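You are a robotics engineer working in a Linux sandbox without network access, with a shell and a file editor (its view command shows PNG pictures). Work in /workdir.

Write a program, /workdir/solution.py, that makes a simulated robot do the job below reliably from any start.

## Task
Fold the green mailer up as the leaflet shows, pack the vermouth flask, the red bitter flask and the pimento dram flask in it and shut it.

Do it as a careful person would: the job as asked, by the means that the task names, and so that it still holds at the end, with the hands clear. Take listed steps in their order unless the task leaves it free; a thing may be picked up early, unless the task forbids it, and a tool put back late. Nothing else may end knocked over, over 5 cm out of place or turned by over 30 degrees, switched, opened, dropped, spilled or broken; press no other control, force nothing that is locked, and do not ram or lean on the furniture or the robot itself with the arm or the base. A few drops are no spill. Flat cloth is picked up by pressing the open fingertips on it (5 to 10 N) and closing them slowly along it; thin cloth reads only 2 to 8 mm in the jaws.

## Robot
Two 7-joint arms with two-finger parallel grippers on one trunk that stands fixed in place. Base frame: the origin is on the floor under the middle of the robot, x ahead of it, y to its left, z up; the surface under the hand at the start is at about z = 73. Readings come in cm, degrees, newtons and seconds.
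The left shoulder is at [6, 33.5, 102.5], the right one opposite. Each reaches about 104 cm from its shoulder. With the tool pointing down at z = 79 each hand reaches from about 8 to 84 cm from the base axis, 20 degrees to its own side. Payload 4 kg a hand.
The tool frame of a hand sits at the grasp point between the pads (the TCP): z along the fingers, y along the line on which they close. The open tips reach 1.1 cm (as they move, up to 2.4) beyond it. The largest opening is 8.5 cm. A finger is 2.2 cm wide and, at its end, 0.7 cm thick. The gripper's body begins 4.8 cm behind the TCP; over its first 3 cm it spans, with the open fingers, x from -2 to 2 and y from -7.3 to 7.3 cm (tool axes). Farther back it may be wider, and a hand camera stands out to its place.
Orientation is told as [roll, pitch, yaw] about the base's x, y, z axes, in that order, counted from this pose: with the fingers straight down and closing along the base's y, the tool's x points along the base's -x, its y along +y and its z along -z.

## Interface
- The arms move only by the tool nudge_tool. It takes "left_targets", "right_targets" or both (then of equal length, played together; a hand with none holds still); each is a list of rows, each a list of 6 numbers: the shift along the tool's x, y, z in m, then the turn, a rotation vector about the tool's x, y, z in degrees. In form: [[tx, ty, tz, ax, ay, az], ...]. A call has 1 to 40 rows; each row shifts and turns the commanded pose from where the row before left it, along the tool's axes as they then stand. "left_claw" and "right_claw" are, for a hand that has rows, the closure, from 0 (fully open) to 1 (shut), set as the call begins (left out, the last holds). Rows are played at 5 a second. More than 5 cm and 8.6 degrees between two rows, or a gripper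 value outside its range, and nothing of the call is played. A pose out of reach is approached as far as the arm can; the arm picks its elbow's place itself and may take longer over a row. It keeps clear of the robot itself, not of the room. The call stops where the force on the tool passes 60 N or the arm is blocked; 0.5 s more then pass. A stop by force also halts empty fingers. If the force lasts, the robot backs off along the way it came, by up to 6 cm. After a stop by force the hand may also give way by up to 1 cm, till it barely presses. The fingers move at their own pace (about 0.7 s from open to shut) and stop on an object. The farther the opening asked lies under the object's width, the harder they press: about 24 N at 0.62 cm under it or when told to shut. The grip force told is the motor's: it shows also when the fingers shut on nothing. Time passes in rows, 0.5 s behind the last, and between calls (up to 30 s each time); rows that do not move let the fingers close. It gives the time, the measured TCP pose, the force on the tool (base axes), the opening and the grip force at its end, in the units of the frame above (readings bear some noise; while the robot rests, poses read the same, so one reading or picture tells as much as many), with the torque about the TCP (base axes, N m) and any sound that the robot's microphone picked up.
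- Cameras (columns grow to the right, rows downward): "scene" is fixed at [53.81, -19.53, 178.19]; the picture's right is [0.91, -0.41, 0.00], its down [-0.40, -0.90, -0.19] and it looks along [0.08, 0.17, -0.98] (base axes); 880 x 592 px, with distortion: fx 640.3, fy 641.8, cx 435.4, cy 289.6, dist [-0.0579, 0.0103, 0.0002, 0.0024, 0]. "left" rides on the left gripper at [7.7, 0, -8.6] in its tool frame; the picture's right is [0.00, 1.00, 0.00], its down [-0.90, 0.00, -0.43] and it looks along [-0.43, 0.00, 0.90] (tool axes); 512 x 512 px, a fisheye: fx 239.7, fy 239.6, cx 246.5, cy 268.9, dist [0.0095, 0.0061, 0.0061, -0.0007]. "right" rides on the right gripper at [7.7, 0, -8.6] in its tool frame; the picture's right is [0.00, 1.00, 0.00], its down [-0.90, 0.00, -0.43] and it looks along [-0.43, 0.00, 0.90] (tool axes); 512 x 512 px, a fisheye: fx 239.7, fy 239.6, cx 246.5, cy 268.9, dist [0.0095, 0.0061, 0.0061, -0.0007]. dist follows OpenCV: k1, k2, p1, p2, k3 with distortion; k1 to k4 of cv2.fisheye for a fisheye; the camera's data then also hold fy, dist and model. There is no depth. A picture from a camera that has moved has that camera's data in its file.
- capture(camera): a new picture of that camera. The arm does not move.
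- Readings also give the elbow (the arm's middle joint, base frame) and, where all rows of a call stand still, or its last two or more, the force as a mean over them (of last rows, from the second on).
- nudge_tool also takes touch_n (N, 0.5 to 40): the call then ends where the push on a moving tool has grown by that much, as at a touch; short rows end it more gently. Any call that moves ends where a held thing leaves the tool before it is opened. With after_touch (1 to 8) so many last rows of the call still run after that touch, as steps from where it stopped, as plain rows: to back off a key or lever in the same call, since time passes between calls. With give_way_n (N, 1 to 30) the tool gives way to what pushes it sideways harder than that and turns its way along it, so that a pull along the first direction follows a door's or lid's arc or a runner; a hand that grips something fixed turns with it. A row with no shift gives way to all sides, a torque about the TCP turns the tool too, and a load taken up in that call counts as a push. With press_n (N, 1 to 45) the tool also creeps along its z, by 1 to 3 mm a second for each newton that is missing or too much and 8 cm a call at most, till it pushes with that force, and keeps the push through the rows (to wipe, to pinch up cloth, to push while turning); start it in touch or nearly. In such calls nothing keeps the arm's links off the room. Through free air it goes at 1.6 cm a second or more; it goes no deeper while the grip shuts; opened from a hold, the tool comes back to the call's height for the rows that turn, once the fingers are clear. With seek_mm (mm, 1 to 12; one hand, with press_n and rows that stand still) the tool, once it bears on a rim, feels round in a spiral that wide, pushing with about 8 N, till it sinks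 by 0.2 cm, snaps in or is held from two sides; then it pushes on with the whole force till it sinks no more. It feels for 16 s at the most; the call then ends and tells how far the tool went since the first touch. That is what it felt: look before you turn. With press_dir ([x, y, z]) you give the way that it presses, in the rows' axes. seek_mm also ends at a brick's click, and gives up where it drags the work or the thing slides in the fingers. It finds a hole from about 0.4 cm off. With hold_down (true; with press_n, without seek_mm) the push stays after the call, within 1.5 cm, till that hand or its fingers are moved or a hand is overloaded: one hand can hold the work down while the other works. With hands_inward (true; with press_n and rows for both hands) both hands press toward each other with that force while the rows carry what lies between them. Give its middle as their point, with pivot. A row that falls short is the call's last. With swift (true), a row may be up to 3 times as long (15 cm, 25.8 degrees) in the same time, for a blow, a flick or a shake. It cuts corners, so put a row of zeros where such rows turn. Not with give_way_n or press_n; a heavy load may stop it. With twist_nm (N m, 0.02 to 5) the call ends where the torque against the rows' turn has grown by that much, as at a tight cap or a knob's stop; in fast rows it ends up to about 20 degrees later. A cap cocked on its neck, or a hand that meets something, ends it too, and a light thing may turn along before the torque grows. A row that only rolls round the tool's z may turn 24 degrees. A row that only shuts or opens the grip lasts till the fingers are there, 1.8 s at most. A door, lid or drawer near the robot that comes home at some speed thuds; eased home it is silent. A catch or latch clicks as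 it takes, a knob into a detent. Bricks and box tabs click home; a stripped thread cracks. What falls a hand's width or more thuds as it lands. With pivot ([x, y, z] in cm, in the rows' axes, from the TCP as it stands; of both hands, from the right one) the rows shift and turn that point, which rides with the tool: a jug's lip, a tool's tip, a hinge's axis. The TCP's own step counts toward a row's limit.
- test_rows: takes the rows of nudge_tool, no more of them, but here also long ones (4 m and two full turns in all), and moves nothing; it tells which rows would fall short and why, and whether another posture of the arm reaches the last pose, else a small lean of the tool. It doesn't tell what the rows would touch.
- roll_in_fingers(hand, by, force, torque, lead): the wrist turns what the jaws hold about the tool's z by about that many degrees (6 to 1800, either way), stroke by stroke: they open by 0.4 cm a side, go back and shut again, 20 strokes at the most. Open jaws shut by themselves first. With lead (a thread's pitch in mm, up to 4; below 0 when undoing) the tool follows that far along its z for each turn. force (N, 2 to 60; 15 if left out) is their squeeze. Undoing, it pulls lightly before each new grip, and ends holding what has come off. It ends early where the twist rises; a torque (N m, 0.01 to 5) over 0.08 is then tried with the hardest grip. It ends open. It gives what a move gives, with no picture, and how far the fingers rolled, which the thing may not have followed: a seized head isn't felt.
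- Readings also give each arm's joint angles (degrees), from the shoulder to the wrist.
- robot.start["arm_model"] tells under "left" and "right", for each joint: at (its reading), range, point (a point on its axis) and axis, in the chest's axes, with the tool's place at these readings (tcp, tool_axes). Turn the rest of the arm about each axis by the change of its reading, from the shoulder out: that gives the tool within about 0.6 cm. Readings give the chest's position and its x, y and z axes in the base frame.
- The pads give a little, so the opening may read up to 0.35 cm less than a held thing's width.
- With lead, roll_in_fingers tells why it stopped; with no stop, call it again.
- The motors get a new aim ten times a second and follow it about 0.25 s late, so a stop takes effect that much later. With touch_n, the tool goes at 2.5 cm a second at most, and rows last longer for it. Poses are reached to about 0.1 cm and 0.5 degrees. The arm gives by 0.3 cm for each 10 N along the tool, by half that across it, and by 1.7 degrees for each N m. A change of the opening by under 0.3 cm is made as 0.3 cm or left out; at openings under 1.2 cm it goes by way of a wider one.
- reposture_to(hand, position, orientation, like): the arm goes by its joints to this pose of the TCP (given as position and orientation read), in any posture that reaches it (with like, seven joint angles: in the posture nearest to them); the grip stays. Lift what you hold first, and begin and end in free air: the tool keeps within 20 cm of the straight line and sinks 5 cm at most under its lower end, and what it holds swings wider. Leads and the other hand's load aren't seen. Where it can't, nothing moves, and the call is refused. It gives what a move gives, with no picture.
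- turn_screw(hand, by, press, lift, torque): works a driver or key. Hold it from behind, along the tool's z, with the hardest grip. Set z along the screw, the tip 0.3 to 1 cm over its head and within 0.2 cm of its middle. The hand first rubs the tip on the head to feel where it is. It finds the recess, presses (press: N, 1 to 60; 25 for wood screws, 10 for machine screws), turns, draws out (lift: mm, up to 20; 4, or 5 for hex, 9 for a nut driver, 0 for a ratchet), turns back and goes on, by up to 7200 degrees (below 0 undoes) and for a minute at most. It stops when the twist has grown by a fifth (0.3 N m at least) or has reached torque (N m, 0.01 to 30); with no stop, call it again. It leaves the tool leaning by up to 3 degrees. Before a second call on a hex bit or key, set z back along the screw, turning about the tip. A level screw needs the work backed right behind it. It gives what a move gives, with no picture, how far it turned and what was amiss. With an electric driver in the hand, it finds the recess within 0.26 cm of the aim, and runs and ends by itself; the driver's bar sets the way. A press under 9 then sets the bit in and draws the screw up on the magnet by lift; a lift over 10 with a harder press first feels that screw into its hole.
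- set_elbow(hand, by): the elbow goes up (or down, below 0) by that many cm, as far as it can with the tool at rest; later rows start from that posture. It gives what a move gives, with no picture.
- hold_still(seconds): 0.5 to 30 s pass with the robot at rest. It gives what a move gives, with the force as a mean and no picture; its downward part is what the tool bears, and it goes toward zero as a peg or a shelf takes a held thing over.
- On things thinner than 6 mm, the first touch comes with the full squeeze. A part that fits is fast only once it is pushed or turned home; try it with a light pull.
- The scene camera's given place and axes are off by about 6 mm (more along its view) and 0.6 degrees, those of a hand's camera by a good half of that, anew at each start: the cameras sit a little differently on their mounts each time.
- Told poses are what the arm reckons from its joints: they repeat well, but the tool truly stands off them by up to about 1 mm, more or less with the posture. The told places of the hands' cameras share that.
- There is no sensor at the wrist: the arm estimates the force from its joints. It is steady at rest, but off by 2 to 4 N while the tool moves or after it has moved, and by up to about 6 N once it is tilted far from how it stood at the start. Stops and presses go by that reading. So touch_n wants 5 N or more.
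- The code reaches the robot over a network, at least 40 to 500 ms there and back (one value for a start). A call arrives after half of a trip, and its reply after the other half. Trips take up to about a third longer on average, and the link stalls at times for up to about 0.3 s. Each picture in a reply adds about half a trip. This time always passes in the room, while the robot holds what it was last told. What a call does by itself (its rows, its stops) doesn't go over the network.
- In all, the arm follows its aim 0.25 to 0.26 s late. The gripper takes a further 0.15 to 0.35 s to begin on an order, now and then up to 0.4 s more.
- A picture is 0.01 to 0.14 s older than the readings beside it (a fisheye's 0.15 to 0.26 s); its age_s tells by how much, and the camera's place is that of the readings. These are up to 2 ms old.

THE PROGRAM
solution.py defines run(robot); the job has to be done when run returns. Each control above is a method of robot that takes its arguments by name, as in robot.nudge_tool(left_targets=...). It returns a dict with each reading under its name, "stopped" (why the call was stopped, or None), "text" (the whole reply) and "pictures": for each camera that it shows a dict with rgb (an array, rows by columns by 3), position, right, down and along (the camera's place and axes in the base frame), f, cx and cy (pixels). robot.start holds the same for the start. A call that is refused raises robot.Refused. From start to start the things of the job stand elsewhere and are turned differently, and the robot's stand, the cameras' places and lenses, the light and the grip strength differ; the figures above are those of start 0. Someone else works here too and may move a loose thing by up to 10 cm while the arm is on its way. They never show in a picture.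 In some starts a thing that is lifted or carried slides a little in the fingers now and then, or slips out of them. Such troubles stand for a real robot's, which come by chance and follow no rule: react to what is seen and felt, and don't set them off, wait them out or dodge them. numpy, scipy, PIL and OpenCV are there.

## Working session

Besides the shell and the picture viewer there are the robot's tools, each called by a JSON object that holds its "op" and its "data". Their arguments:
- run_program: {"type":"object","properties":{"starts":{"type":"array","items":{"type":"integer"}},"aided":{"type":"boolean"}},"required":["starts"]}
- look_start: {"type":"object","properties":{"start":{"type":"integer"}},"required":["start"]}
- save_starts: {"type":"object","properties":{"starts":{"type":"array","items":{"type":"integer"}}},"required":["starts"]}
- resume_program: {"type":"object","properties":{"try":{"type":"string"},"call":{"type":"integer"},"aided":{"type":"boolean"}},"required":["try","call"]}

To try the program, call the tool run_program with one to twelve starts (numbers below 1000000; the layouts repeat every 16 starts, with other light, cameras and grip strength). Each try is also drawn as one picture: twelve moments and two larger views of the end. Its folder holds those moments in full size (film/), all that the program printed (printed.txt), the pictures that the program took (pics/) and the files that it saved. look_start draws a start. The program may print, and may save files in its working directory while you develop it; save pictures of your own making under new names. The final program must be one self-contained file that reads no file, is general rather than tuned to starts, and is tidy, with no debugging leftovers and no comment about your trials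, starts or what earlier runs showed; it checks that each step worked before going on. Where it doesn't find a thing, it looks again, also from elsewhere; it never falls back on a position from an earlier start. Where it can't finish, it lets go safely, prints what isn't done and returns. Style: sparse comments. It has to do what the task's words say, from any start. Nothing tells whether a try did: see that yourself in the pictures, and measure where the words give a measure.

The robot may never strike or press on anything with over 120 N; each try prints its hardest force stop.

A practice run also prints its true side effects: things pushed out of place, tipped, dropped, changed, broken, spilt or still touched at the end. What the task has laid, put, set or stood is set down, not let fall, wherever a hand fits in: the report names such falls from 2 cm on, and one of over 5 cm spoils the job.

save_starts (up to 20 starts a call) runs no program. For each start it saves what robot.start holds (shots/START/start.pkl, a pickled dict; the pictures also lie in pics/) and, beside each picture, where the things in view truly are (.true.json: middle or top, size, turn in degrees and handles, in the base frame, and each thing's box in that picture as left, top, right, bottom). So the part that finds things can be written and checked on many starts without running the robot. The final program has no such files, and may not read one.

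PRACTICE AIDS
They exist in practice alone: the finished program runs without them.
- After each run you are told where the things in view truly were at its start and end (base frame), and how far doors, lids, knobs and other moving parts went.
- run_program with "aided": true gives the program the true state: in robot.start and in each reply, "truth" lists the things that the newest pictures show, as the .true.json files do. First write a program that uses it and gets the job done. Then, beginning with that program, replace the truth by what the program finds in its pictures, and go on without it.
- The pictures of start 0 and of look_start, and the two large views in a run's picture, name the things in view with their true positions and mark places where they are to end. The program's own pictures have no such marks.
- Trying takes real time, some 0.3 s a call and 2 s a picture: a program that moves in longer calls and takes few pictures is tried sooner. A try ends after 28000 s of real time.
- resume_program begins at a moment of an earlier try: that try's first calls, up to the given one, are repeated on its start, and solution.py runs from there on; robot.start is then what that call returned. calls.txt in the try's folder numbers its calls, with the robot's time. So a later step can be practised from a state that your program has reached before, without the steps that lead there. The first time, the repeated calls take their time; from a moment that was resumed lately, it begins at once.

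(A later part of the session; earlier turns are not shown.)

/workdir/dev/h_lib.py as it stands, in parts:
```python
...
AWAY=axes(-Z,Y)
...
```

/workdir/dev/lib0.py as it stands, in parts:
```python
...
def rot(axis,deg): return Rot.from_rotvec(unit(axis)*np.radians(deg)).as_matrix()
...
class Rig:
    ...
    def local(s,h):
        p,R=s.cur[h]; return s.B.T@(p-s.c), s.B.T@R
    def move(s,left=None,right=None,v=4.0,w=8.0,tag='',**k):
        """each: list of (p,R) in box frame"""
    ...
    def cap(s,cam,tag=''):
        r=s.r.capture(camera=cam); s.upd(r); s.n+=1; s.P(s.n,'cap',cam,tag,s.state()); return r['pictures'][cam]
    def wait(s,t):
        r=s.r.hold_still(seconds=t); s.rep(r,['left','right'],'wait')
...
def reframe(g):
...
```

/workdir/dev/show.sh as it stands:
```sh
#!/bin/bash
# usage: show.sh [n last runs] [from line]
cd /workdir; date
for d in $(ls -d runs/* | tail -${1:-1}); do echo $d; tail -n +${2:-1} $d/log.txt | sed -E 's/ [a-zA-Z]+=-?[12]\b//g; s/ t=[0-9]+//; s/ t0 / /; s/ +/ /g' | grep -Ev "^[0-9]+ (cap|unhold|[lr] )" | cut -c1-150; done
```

```bash
/workdir/dev/show.sh 1 14
```

```text
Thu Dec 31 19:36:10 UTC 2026
runs/018_start1
14 under r 8.97,25.50,3.36 f-1,2,0 w0.0 | box 0.0,0.0,0.1 -93 B=17 
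15 over r 7.87,0.93,18.76 f1,4,0 w0.0 | box 0.0,0.0,0.1 -94 B=104 L=9 
16 over r 7.93,-7.72,13.30 f-3,3,2 w0.0 | B=135 L=11 
18 wait l -10.30,-3.94,2.36 f-6,2,36 w0.0 r 7.93,-7.71,13.30 f-2,3,2 w0.0 | B=135 L=11 
19 rel r 7.91,17.94,14.90 f-0,1,-1 w0.0 | B=78 
20 out r 21.84,19.86,18.02 f-2,3,0 w0.0 | B=78 
27 hold l -9.84,2.43,2.16 f-6,-1,36 w0.0 | B=78 
28 at r -4.87,-12.81,2.12 f-1,-2,3 w5.0 | B=78 
29 ratchet r -4.83,-11.21,4.49 f-1,-11,3 w5.1 | box 0.1,0.5,0.1 -92 F=41 B=77 
30 off r -4.69,-13.21,4.44 f-1,2,-0 w5.0 | F=16 B=77 
32 to90 r -2.39,-6.96,6.15 f-2,-5,3 w0.0 | F=98 B=77 
33 to135 r -2.32,-4.38,5.38 f0,-9,4 w0.0 | F=136 B=77 lfe=-3 rfe=-3 
34 to138 r -2.32,-4.29,5.28 f-0,-9,5 w0.0 | F=138 B=77 lfe=-6 rfe=-6 
35 wait l -9.90,2.47,2.16 f-4,4,34 w0.0 r -2.29,-4.21,5.24 f-1,-8,4 w0.0 | box -0.0,0.1,0.1 -91 F=139 B=77 lfe=-8 rfe=-8 
36 rel r -2.37,-9.19,5.74 f-1,1,-1 w0.0 | F=83 B=77 
37 up r -2.43,-10.44,17.67 f0,0,-0 w0.0 | F=83 B=77 
44 hold l -3.42,-1.01,2.82 f-4,-2,35 w0.0 | F=82 B=77 
46 ear r 13.09,-2.54,4.48 f1,2,0 w0.0 | F=87 B=77 rfe=75 
47 ear r 8.84,-3.01,4.39 f1,3,0 w0.0 | F=78 B=77 rfe=142 
48 rel r 19.95,0.56,4.75 f-1,-0,0 w0.0 | F=78 B=77 rfe=72 
50 ear r 13.14,3.92,4.53 f1,2,-2 w0.0 | F=78 B=80 rfe=72 rbe=70 
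51 ear r 8.88,4.39,4.42 f-0,0,-2 w0.0 | F=78 B=69 rfe=72 rbe=154 
52 rel r 19.81,0.53,4.64 f-2,2,-1 w0.0 | F=78 B=66 rfe=72 rbe=79 
54 at r 23.41,0.43,2.20 f-0,-0,0 w5.7 | box 0.1,0.0,0.1 -91 F=78 B=66 rfe=72 rbe=79 
55 ratchet r 16.33,0.53,11.40 f4,0,1 w5.7 | F=77 B=66 rfe=73 rbe=79 ro=42 rt=30 ri=13 
56 rel r 24.65,0.49,4.31 f-1,0,-0 w5.7 | F=77 B=66 rfe=72 ro=17 rt=11 
57 under r 22.30,0.55,3.44 f-0,1,-0 w0.0 | F=77 B=66 rfe=72 rbe=79 ro=17 rt=11 
58 up r 14.41,0.60,11.43 f1,3,-2 w0.0 | F=75 B=66 rfe=81 rbe=79 ro=64 rt=22 ri=7 
59 open r 13.76,0.65,9.73 f1,2,-0 w5.2 | F=75 B=66 rfe=84 rbe=82 ro=74 rt=22 ri=7 
61 roll15 r 12.50,0.61,10.29 f-0,0,-1 w5.2 | F=75 B=66 rfe=87 rbe=86 ro=82 rt=20 ri=7 
62 roll30 r 11.30,0.65,10.25 f-1,-0,-0 w5.2 | F=75 B=66 rfe=89 rbe=90 ro=89 rt=21 ri=7 
63 roll45 r 10.13,0.62,9.96 f0,1,2 w5.2 | F=75 B=66 rfe=98 rbe=98 ro=92 rt=26 ri=10 
64 roll70 r 9.29,0.73,8.12 f1,-0,5 w5.2 | F=75 B=66 rfe=97 rbe=101 ro=91 rt=48 ri=15 
65 roll90 r 8.88,0.73,7.12 f-1,1,4 w5.2 | F=75 B=66 rfe=97 rbe=100 ro=91 rt=43 ri=41 
66 roll110 r 8.42,0.73,6.46 f1,-0,9 w5.3 | F=75 B=67 rfe=108 rbe=102 ro=95 rt=28 ri=75 
67 roll r 7.43,0.76,5.83 f-0,-4,21 w5.8 | F=75 B=66 rfe=90 rbe=90 ro=90 rt=15 ri=99 
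69 close r 7.52,0.73,5.81 f-4,-3,23 w5.6 | F=75 B=67 rfe=89 rbe=89 ro=90 rt=14 ri=103 
70 close r 7.62,0.73,5.89 f-10,-1,19 w5.4 | F=75 B=67 rfe=89 rbe=89 ro=90 rt=13 ri=104 
71 close r 7.88,0.73,6.23 f-11,-3,23 w4.8 | F=75 B=68 rfe=89 rbe=89 ro=90 rt=14 ri=105 
72 close r 8.35,0.71,6.80 f-5,-3,32 w3.5 | F=75 B=68 rfe=90 rbe=89 ro=90 rt=14 ri=106 
73 close r 8.36,0.71,6.79 f-9,-3,31 w3.5 | F=75 B=68 rfe=89 rbe=89 ro=90 rt=14 ri=106 
74 pinch r 8.36,0.71,6.79 f-12,-2,30 w3.5 | F=75 B=69 rfe=89 rbe=89 ro=90 rt=14 ri=107 
76 open r 8.48,0.72,6.84 f3,-1,1 w3.2 | F=75 B=70 rfe=90 rbe=89 ro=90 rt=13 ri=109 
77 up r 9.82,0.66,12.02 f-0,1,-1 w2.6 | box 0.2,0.0,0.1 -92 F=75 B=70 rfe=75 rbe=79 ro=51 rt=20 ri=64 LEFT
```

```bash
cd /workdir
sed -n 30,37p runs/018_start1/calls.txt | cut -c1-120
cat > dev/j1.py <<'E'
def run(robot):
    g=Rig(robot);g.cap('scene');reframe(g)
    def T(a,r=3.8,x=-3,tilt=-10,d=0.15):
        R=rot(X,8)@rot(Y,-tilt)@AWAY;a=np.radians(a)
        q=np.array([x,-5.9-r*np.cos(a)-d*np.sin(a),0.15+r*np.sin(a)-d*np.cos(a)])
        return (q-R@np.array([1.1,0,2.38]),R)
    def push(a):
        if a<=90:
            p,R=T(a,r=5.4);return p-Z*np.interp(a,[15,56,90],[1.0,1.2,1.6]),R
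        p,R=T(a,r=3.8);return p+Z*np.interp(a,[90,130],[0,0.15]),R
    for t in (0,10,20,30,60):
        g.move(right=[push(a) for a in np.linspace(110,138,3)],tag='to138')
        while t>0: g.wait(min(t,30));t-=30
        g.move(right=[push(a) for a in np.linspace(125,55,6)],tag='rel')
    g.wait(20)
    p,R=g.local('right');g.move(right=[(p+Z*5,R),(np.array([-3,-3,p[2]+5]),R),(np.array([-3,-3,6]),R),(np.array([-3,-6.6,6]),R)],tag='back')
    g.move(right=[(np.array([-3,-3,6]),R)],tag='rel');g.wait(20)
E
cat dev/lib0.py dev/h_lib.py dev/j1.py > solution.py
```

```text
30 82.8 s nudge_tool
31 84.5 s nudge_tool
32 86.8 s nudge_tool
33 88.3 s nudge_tool
34 89.2 s nudge_tool
35 104.9 s hold_still
36 107.0 s nudge_tool
37 108.5 s nudge_tool
```

{"op": "resume_program", "data": {"try": "018_start1", "call": 32, "aided": true}}

```text
start 1: the program ran to its end; ended at 273 s after 20 calls; force stops 0; side effects: kit box is still touched; picture: runs/019_start1/film.png
truly, at the start (base frame, cm): green mailer middle [42.6, 16.0, 73.1], turned -94.0 degrees; vermouth flask middle [31.9, -9.3, 74.1], turned 152.0 degrees; green mailer inside top [43.0, 16.0, 73.3], turned -94.0 degrees; red bitter flask middle [57.6, -3.6, 74.1], turned 110.0 degrees; pimento dram flask middle [56.7, -16.8, 74.1], turned 165.0 degrees; green mailer right inner wall middle [41.4, -2.7, 73.1], turned to 0.0 degrees (shut 90.0, open 0.0); green mailer right wall top middle [41.6, 0.4, 73.1], turned to 0.0 degrees (shut 90.0, open 0.0); green mailer right back ear middle [50.3, 3.4, 73.1], turned to 0.0 degrees (shut 90.0, open 0.0); green mailer right lid wing middle [59.1, 4.2, 73.1], turned to 0.0 degrees (shut 90.0, open 0.0); green mailer right outer wall middle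 [41.8, 3.5, 73.1], turned to -0.0 degrees (shut 90.0, open 0.0); green mailer left outer wall middle [43.4, 28.6, 73.1], turned to -0.0 degrees (shut 90.0, open 0.0); green mailer left wall top middle [43.5, 31.7, 73.1], turned to 0.0 degrees (shut 90.0, open 0.0); green mailer left back ear middle [51.8, 27.6, 73.1], turned to 0.0 degrees (shut 90.0, open 0.0); green mailer left inner wall middle [43.7, 34.7, 73.1], turned to 0.0 degrees (shut 90.0, open 0.0); green mailer left front ear middle [34.8, 28.6, 73.1], turned to -0.0 degrees (shut 90.0, open 0.0); green mailer back wall middle [51.2, 15.5, 73.1], turned to -0.0 degrees (shut 90.0, open 0.0)
truly, at the end (base frame, cm): green mailer middle [43.2, 16.1, 73.1], turned -90.0 degrees; vermouth flask middle [31.9, -9.3, 74.1], turned 152.0 degrees; green mailer inside top [43.6, 16.1, 73.3], turned -90.0 degrees; red bitter flask middle [57.6, -3.6, 74.1], turned 110.0 degrees; pimento dram flask middle [56.7, -16.8, 74.1], turned 165.0 degrees; green mailer left outer wall middle [43.3, 28.7, 73.2], turned to 0.0 degrees (shut 90.0, open 0.0); green mailer left back ear middle [49.8, 28.2, 75.7], turned to -1.2 degrees (shut 90.0, open 0.0); green mailer front wall middle [36.3, 16.2, 75.7], turned to 67.7 degrees (shut 90.0, open 0.0); green mailer left wall top middle [43.3, 31.8, 73.2], turned to -0.0 degrees (shut 90.0, open 0.0); green mailer left inner wall middle [43.3, 34.8, 73.2], turned to -0.0 degrees (shut 90.0, open 0.0); green mailer left front ear middle [36.3, 28.3, 75.6], turned to -1.3 degrees (shut 90.0, open 0.0); green mailer back wall middle [49.7, 16.1, 75.8], turned to 77.3 degrees (shut 90.0, open 0.0); green mailer left lid wing middle [51.6, 26.8, 84.3], turned to 0.0 degrees (shut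 90.0, open 0.0); green mailer lid middle [51.5, 16.1, 84.1], turned to 1.0 degrees (shut 90.0, open 0.0); green mailer right front ear middle [36.2, 4.1, 75.6], turned to -1.3 degrees (shut 90.0, open 0.0); green mailer right outer wall middle [43.2, 3.5, 73.2], turned to -0.0 degrees (shut 90.0, open 0.0)
truly, parts that move: green mailer right inner wall turns from 90 (shut) to 0 (open) degrees: 0 at the start, 0 to 0 on the way, -0 at the end; green mailer right wall top turns from 90 (shut) to 0 (open) degrees: 0 at the start, 0 to 0 on the way, -0 at the end; green mailer right back ear turns from 90 (shut) to 0 (open) degrees: 0 at the start, -1.3 to 0.4 on the way, -1.3 at the end; green mailer right lid wing turns from 90 (shut) to 0 (open) degrees: 0 at the start, 0 to 0.2 on the way, 0.2 at the end; green mailer right outer wall turns from 90 (shut) to 0 (open) degrees: -0 at the start, -0 to 3.5 on the way, -0 at the end; green mailer left outer wall turns from 90 (shut) to 0 (open) degrees: -0 at the start, -0 to 2.7 on the way, 0 at the end; green mailer left wall top turns from 90 (shut) to 0 (open) degrees: 0 at the start, 0 to 0 on the way, -0 at the end; green mailer left back ear turns from 90 (shut) to 0 (open) degrees: 0 at the start, -2.1 to 0 on the way, -1.2 at the end
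```

```bash
/workdir/dev/show.sh 1 | sed -E 's/wait.*\|/wait/'
```

```text
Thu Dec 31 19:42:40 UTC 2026
runs/019_start1
2 to138 r -2.40,-4.72,5.14 f2,-8,4 w0.0 | box 0.0,0.0,0.1 -92 F=135 B=77 
3 rel r -2.45,-10.11,5.41 f-1,1,-1 w0.0 | F=69 B=77 
4 to138 r -2.60,-4.56,5.26 f0,-7,3 w0.0 | F=136 B=77 
5 wait box -0.0,0.1,0.1 -92 F=136 B=77 lfe=-4 rfe=-4 
6 rel r -2.51,-10.14,5.43 f-1,1,-0 w0.0 | F=81 B=77 
7 to138 r -2.58,-4.53,5.30 f1,-7,2 w0.0 | F=136 B=77 
8 wait box -0.0,0.1,0.1 -91 F=136 B=77 lfe=-3 rfe=-3 
9 rel r -2.49,-10.11,5.51 f-1,0,0 w0.0 | F=81 B=77 
10 to138 r -2.58,-4.52,5.28 f-1,-8,1 w0.0 | F=135 B=77 
11 wait box -0.0,0.2,0.1 -91 F=135 B=77 
12 rel r -2.59,-10.09,5.44 f-1,1,0 w0.0 | F=81 B=77 
13 to138 r -2.57,-4.44,5.28 f0,-6,3 w0.0 | F=135 B=77 
14 wait box -0.0,0.3,0.1 -91 F=136 B=77 
15 wait box -0.0,0.3,0.1 -90 F=136 B=77 
16 rel r -2.49,-10.06,5.47 f0,2,0 w0.0 | F=81 B=77 
17 wait F=81 B=77 
18 back r -2.99,-6.18,6.04 f-1,2,-1 w0.0 | F=68 B=77 
19 rel r -2.98,-2.66,6.19 f-1,-1,-1 w0.0 | F=68 B=77 
20 wait F=68 B=77 
```

```bash
cd /workdir; echo ------; cat dev/lib0.py; echo ------; cat dev/h_lib.py; echo -----; cat dev/h1.py; cat dev/show.sh; ls runs dev
```

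```text
------
import json, math, pickle
import numpy as np, cv2
from scipy.spatial.transform import Rotation as Rot
np.set_printoptions(precision=2, suppress=True, linewidth=200)
DOWN = np.diag([-1.0, 1.0, -1.0])
def unit(v):
    v=np.asarray(v,float); return v/np.linalg.norm(v)
def rot(axis,deg): return Rot.from_rotvec(unit(axis)*np.radians(deg)).as_matrix()
def axes(z,x):
    z=unit(z);x=np.asarray(x,float);x=unit(x-z*(x@z));return np.column_stack([x,np.cross(z,x),z])
def read_pose(reply, hand):
    r = Rot.from_euler("xyz", reply[hand + "_orientation"], degrees=True).as_matrix()
    return np.array(reply[hand + "_position"], float), r @ DOWN
SH={'front wall':'F','back wall':'B','lid':'L','tuck flap':'T','left front ear':'lfe','right front ear':'rfe','left back ear':'lbe','right back ear':'rbe','left outer wall':'lo','right outer wall':'ro','left wall top':'lt','right wall top':'rt','left inner wall':'li','right inner wall':'ri','left lid wing':'lw','right lid wing':'rw'}
class Rig:
    def __init__(s,robot):
        s.r=robot; s.last=robot.start; s.cur={h:read_pose(s.last,h) for h in ('left','right')}
        s.log=open('log.txt','w'); s.pk=open('replies.pkl','wb'); s.T={}; s.n=0; s.upd(robot.start)
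        s.c=np.zeros(3); s.B=np.eye(3)
    def upd(s,r):
        s.seen={t['name']:t for t in r.get('truth',[])}; s.T.update(s.seen)
    def frame(s):
        m=s.T['green mailer']; a=m['yaw']
        for n,sg in (('front wall',1),('back wall',1)):
            t=s.seen.get('green mailer '+n)
        ps=[(np.array(s.seen['green mailer '+n]['pivot'])-m['centre'],o) for n,o in (('left outer wall',180),('right outer wall',0),('front wall',-90),('back wall',90)) if 'green mailer '+n in s.seen]
        s.B=rot([0,0,1],a); s.c=np.array([*m['centre'][:2],73.0])
    def P(s,*a): print(*a,file=s.log,flush=True)
    def state(s):
        m=s.seen.get('green mailer')
        o='' if m is None else 'box %.1f,%.1f,%.1f %.0f t%s '%(*(s.B.T@(m['centre']-s.c)),m['yaw'],m['tilt'])
        if o==getattr(s,'lo',0): o=''
        else: s.lo=o
        return o+' '.join('%s=%.0f'%(v,s.seen['green mailer '+k]['now']) for k,v in SH.items() if 'green mailer '+k in s.seen and abs(s.seen['green mailer '+k]['now'])>0.5)
    def rep(s,r,hands,tag=''):
        s.last=r; s.upd(r); s.n+=1
        pickle.dump({k:v for k,v in r.items() if k!='pictures'},s.pk); s.pk.flush()
        o='%d %s t=%.0f'%(s.n,tag,r['time'])
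        for h in hands:
            p,R=read_pose(r,h); o+=' %s %.2f,%.2f,%.2f f%.0f,%.0f,%.0f w%.1f'%(h[0],*(s.B.T@(p-s.c)),*(s.B.T@r[h+'_ft_force']),r[h+'_gripper_width'])
        ex=[l for l in r['text'].split('\n') if not l.startswith(('left_','right_','time','chest','left joints','right joints'))]
        st=r['stopped'] or ''
        if 'as much as was asked' in st: st='TOUCH'
        if 'held thing left' in st: st='LEFT'
        s.P(o,'|',s.state(),st,*[e for e in ex if not e.startswith('stopped')])
    def sync(s,h): s.cur[h]=read_pose(s.last,h)
    def local(s,h):
        p,R=s.cur[h]; return s.B.T@(p-s.c), s.B.T@R
    def move(s,left=None,right=None,v=4.0,w=8.0,tag='',**k):
        """each: list of (p,R) in box frame"""
        paths={h:[(s.c+s.B@np.asarray(p,float),s.B@R) for p,R in x] for h,x in (('left',left),('right',right)) if x is not None}
        rows={h:[] for h in paths}
        for i in range(len(next(iter(paths.values())))):
            n=1
            for h in paths:
                p0,R0=s.cur[h];p1,R1=paths[h][i]
                n=max(n,math.ceil(np.linalg.norm(p1-p0)/v-1e-6),math.ceil(np.degrees(Rot.from_matrix(R0.T@R1).magnitude())/w-1e-6))
            for h in paths:
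                p0,R=s.cur[h];p1,R1=paths[h][i];rv=Rot.from_matrix(R.T@R1).as_rotvec()
                for j in range(n):
                    rows[h].append([float(x) for x in [*(R.T@(p1-p0)/n/100),*np.degrees(rv/n)]]);R=R@Rot.from_rotvec(rv/n).as_matrix()
                s.cur[h]=(p1,R1)
        N=len(next(iter(rows.values())))
        for i in range(0,N,40):
            r=s.r.nudge_tool(**{h+'_targets':rows[h][i:i+40] for h in rows},**k)
            s.rep(r,rows,tag)
            if r['stopped'] or 'press_n' in k:
                for h in rows: s.sync(h)
            if r['stopped']: break
        return r
    def cap(s,cam,tag=''):
        r=s.r.capture(camera=cam); s.upd(r); s.n+=1; s.P(s.n,'cap',cam,tag,s.state()); return r['pictures'][cam]
    def wait(s,t):
        r=s.r.hold_still(seconds=t); s.rep(r,['left','right'],'wait')
def tipz(width):
    return math.sqrt(5.7**2-(width/2-0.6)**2)-3.28
def tip(p,R,width=0):
    return (np.asarray(p,float)-R[:,2]*tipz(width),R)
Z=np.array([0,0,1.]);X=np.array([1.,0,0]);Y=np.array([0,1.,0])
HAND={-1:'left',1:'right'}
UP=axes(-Z,-Y)
def hold(g,s,x,y,R,force=30,claw=0,z=0.3,up=8):
    h=HAND[s]
    tz=1.1 if claw==0 else 2.35
    low=max(abs(R[2,0])*1.1+abs(R[2,1])*(5 if claw==0 else 0.7),0)
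    P=lambda dz:(np.array([x,y,z+dz+low])-R[:,2]*tz,R)
    g.move(**{h:[P(up),P(0.4)],h+'_claw':claw})
    g.move(**{h:[P(0.1)]*5},press_n=force,press_dir=list(R.T@-Z),hold_down=True,tag='hold')
def unhold(g,s,dz=8,d=None):
    h=HAND[s];p,R=g.local(h);d=Z*dz if d is None else np.asarray(d,float)
    g.move(**{h:[(p+Z*1.0,R)]},tag='unhold');g.sync(h)
    g.move(**{h:[(p+d,R)]},tag='unhold');g.sync(h)
def ang(g,n): return g.T['green mailer '+n]['now']
def reframe(g):
    m=g.seen.get('green mailer') or g.T['green mailer']
    c=np.array(m['centre']);num=0;den=0
    B=rot(Z,m['yaw'])
    for n,q in (('front wall',(0,-5.9)),('back wall',(0,5.9)),('left outer wall',(-9.8,0)),('right outer wall',(9.8,0))):
        t=g.seen.get('green mailer '+n)
        if t:
            d=B.T@(t['pivot']-c);num+=q[0]*d[1]-q[1]*d[0];den+=q[0]**2+q[1]**2
    g.B=B@rot(Z,np.clip(np.degrees(num/max(den,1)),-.5,.5));g.c=np.array([c[0],c[1],73.0])
def drag(g,s,c,yaw,R=None,at=(0,0)):
    h=HAND[s];R=UP if R is None else R
    hold(g,s,at[0],at[1],R,force=20)
    p,_=g.local(h);B1=rot(Z,yaw);c1=np.array([c[0],c[1],73.0])
    g.move(**{h:[(g.B.T@(c1+B1@p-g.c),g.B.T@B1@R)]},v=2,w=5,press_n=20,tag='drag')
    reframe(g)
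------
CAMIN={1:axes(-Z,-X),-1:axes(-Z,X)}
def lean(s,a,R): return rot(Y,s*a)@R
AWAY=axes(-Z,Y)
def ratchet(g,h,R0,hinge,out,L,first,top,pen,w=5.0,N=None):
    al=np.cross(Z,out);sp=w+0.7;hinge=np.asarray(hinge,float)
    def P(ze,za,pa,zb,pb,t=0):
        e=math.sqrt(L*L-max(ze,0)**2);tt=np.tan(np.radians(t))
        a=hinge+out*(e-pa-(ze-za)*tt)+Z*za-al*sp/2;b=hinge+out*(e-pb-(ze-zb)*tt)+Z*zb+al*sp/2
        y=unit(b-a);z=rot(al,t)@-Z;z=unit(z-y*(z@y));R=np.column_stack([np.cross(y,z),y,z])
        if R[:,0]@R0[:,0]<0: R=R@np.diag([-1,-1,1.])
        return ((a+b)/2-z*tipz(w)+R[:,0]*1.1*np.sign(R[:,0]@out),R)
    d=-0.05
    g.move(**{h:[P(0,6,-.5,6,-.9),P(0,.4,-.5,.4,-.9),P(0,d,-.3,d,-.7),P(0,d,0,d,-.4)],h+'_claw':1-w/8.5},tag='at')
    rows=[P(0,d,pen,d,-.4)]*(3 if N else 2)+[P(z,z,pen,d,-.4) for z in (first/2,first,first)]+[P(first,first,pen,d,0),P(first,first,pen,d,pen),P(first,first,-.3,d,pen)]
    a0=np.degrees(np.arcsin(first/L))
    for a in np.linspace(a0,top,11)[1:]:
        ze=L*np.sin(np.radians(a));lap=np.interp(a,[25,45],[first,max(first,1.3)]);zb=ze-lap
        t=np.interp(zb,[0.1,1.2],[0,15]);p=pen*np.interp(a,[15,35],[1,0.2])
        rows.append(P(ze,zb,np.interp(a,[15,30],[-.3,p]),zb,p,t))
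    k=dict(press_n=N,press_dir=list(R0.T@-out)) if N else {}
    g.move(**{h:rows},tag='ratchet',**k)
    def back(a1):
        rows=[P(z,z-1.3,0,z-1.3,0,15) for z in L*np.sin(np.radians(np.linspace(top,a1,4)[1:]))]
        p,R=rows[-1];g.move(**{h:rows+[(p+out*2,R)]},tag='rel')
    return back
def set_back(g):
    g.move(right=[tip([22,-6,20],CAMIN[1]),tip([12,-14,12],AWAY)])
    hold(g,-1,4,8.6,lean(-1,35,CAMIN[-1]),claw=1,force=35);reframe(g)
    ratchet(g,'right',AWAY,[5.0,5.9,0],-Y,17.3,1.6,52,0.5)(16)
    p,R=g.local('right');g.move(right=[(p+Z*12+X*12,R)])
    unhold(g,-1,16);g.cap('scene');reframe(g)
    if ang(g,'back wall')<10: raise Exception('back')
def back_over(g):
    hold(g,-1,-8.3,-4.3,lean(-1,58,CAMIN[-1]),claw=1,up=14,force=35);reframe(g)
    R=lean(1,55,CAMIN[1])
    def T(r,a,x=6,d=None):
        if d is None: d=np.interp(a,[0,60,90,180],[2.7,2,1.25,1.2])
        a=np.radians(a)
        return (np.array([x,5.9+r*np.cos(a)+d*np.sin(a),0.15+r*np.sin(a)-d*np.cos(a)])-R[:,2]*2.35,R)
    p,_=T(19.5,13,x=11)
    g.move(right=[(p+Z*14+X*8,R),(p+X*2+Z*1,R),(p,R),T(19.5,13,x=7)],right_claw=1,tag='under')
    g.move(right=[T(np.interp(a,[13,40],[19.5,18]),a,x=np.interp(a,[13,40],[7,6])) for a in np.linspace(13,110,12)],tag='over')
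    g.move(right=[T(18,a) for a in np.linspace(110,143,5)],tag='over')
    g.cap('scene');g.wait(15)
    g.move(right=[T(18,a) for a in np.linspace(140,55,12)],tag='rel')
    p,_=g.local('right');g.move(right=[(p+X*14+Y*2+Z*3,R)],tag='out')
    unhold(g,-1,d=[-8,0,4])
    g.cap('scene');reframe(g)
def front_over(g):
    g.move(right=[tip([22,-6,14],lean(1,30,rot(Z,-45)@CAMIN[1])),tip([10,-14,12],AWAY)])
    R=lean(-1,55,UP);g.move(left=[tip([-20,0,12],R),tip([-13,2.5,7],R)])
    hold(g,-1,-8,2.5,R,claw=1,up=3,force=35);reframe(g)
    ratchet(g,'right',AWAY,[-4.7,-5.9,0],-Y,5.5,0.55,50,0,N=12)
    if g.T['green mailer front wall']['now']<25: raise Exception('front')
    p,R=g.local('right');g.move(right=[(p-Y*3,R)],tag='off');reframe(g)
    def T(a,r=3.8,x=-3,tilt=-10,d=0.15):
        R=rot(X,8)@rot(Y,-tilt)@AWAY;a=np.radians(a)
        q=np.array([x,-5.9-r*np.cos(a)-d*np.sin(a),0.15+r*np.sin(a)-d*np.cos(a)])
        return (q-R@np.array([1.1,0,2.38]),R)
    def push(a):
        if a<=90:
            p,R=T(a,r=5.4);return p-Z*np.interp(a,[15,56,90],[1.0,1.2,1.6]),R
        p,R=T(a,r=3.8);return p+Z*np.interp(a,[90,130],[0,0.15]),R
    p,R=push(15)
    g.move(right=[(p-Y*1.5,R)],right_claw=1)
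    g.move(right=[push(a) for a in np.linspace(15,90,8)],tag='to90')
    g.move(right=[push(a) for a in np.linspace(100,135,4)],tag='to135')
    g.move(right=[push(138)],tag='to138');g.wait(15)
    g.move(right=[push(a) for a in np.linspace(135,60,7)],tag='rel')
    p,R=g.local('right');g.move(right=[(p+Z*12-Y*1,R)],tag='up')
    unhold(g,-1,d=[-12,-2,8])
    g.move(right=[tip([14,-10,16],CAMIN[1]),tip([22,-8,12],UP)])
    g.cap('scene');reframe(g)
def ears(g,s):
    h=HAND[s];R=lean(s,55,UP)
    for f in (-1,1):
        def T(a,r=4.2,z=2.8):
            a=np.radians(a);e=np.array([s*np.cos(a),-f*np.sin(a),0]);n=np.array([s*np.sin(a),f*np.cos(a),0])
            q=np.array([s*9.5,f*(5.9+0.23*z),z])+r*e+n*0.15+np.array([s*0.4,1.1*np.clip(n[1]*4,-1,1),0])
            return tip(q,R)
        p,_=T(-25)
        g.move(**{h:[(p+X*s*4+Z*1,R),(p,R)],h+'_claw':1})
        g.move(**{h:[T(a) for a in np.linspace(-15,80,7)]},tag='ear')
        g.move(**{h:[T(a,r=3.8) for a in np.linspace(95,155,5)]},tag='ear')
        g.move(**{h:[T(a,r=3.8) for a in np.linspace(140,60,5)]+[tip([s*17.5,0,3],R)]},tag='rel')
def side_lift(g,s):
    ratchet(g,HAND[s],CAMIN[s],[s*9.8,0,0],X*s,11.9,1.2,65,0.5,w=5.6)(18)
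def roll(g,s):
    h=HAND[s]
    R=lean(s,55,UP)
    def T(r,a):
        a=np.radians(a)
        return tip([s*(9.8+r*np.cos(a)+0.55),0,0.15+r*np.sin(a)-0.55],R)
    g.move(**{h:[tip([s*24,0,6],R),tip([s*23,0,1.8],R),tip([s*20,0,1.8],R)],h+'_claw':1},tag='under')
    g.move(**{h:[T(10.3,a) for a in np.linspace(18,80,8)]},tag='up')
    def G(lam,w,zo,xo=9.95):
        R=lean(s,lam,UP);l=np.radians(lam)
        return tip([s*(xo-np.cos(l)*w/2),0,zo+np.sin(l)*w/2],R,w)
    w=5.2
    def I(f,lam,r):
        f,l=np.radians([f,lam]);back=0.7*max(np.cos(f+l),0)
        x=9.55-r*np.sin(f)+(0.3+back)*np.cos(f);z=5.8+r*np.cos(f)+(0.3+back)*np.sin(f)
        return G(lam,w,z-w*np.sin(l),max(x+w*np.cos(l),9.95))
    p,_=I(0,55,4.6)
    g.move(**{h:[(p+X*s*2.2,R)]*3+[(p,R)],h+'_claw':1-w/8.5},tag='open')
    g.cap(h)
    for q in ((15,48,4.8),(30,41,4.8),(45,35,4.8),(70,33,4.2),(90,27,4.2),(110,15,4.6)):
        g.move(**{h:[I(*q)]},tag='roll%d'%q[0])
    g.move(**{h:[G(5,w,2.6),G(0,w,2.4)]},tag='roll')
    g.cap(h)
    for w in (4.2,3.3,2.5,1.8,1.3):
        g.move(**{h:[G(0,w,2.0)]*2,h+'_claw':1-w/8.5},tag='close')
    g.move(**{h:[G(0,0.95,2.0)]*3,h+'_claw':1},tag='pinch')
    g.cap(h)
    g.move(**{h:[G(0,0.95,2.0)]*3,h+'_claw':0.7},tag='open')
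    p,R=g.local(h);g.move(**{h:[(p+Z*10,R)]},tag='up')
def side(g,s):
    o=HAND[-s];R=lean(-s,35,CAMIN[-s])
    g.move(**{o:[tip([-s*3,-4,13],R)],o+'_claw':1})
    hold(g,-s,-s*2,-1,R,claw=1,up=6,force=35);reframe(g)
    ears(g,s)
    g.cap('scene');reframe(g)
    side_lift(g,s)
    roll(g,s)
    g.move(**{HAND[s]:[tip([s*20,-4,14],UP)]})
    unhold(g,-s,d=[-s*6,-2,14])
    g.cap('scene');reframe(g)
-----
def run(robot):
    g=Rig(robot);g.cap('scene');reframe(g)
    set_back(g)
    back_over(g)
    front_over(g)
    side(g,1)
#!/bin/bash
# usage: show.sh [n last runs] [from line]
cd /workdir; date
for d in $(ls -d runs/* | tail -${1:-1}); do echo $d; tail -n +${2:-1} $d/log.txt | sed -E 's/ [a-zA-Z]+=-?[12]\b//g; s/ t=[0-9]+//; s/ t0 / /; s/ +/ /g' | grep -Ev "^[0-9]+ (cap|unhold|[lr] )" | cut -c1-150; done
dev:
base.py
cam.py
e1.py
e2.py
e3.py
e4.py
e5.py
e6.py
f1.py
f2.py
g1.py
g2.py
h1.py
h_lib.py
i1.py
j1.py
lib0.py
mont.py
show.sh

runs:
002_start15
003_start15
004_start15
005_start15
006_start15
007_start1
008_start1
009_start1
010_start1
011_start1
011_start11
011_start7
012_start1
013_start1
014_start1
015_start1
016_start1
017_start1
018_start1
019_start1
```

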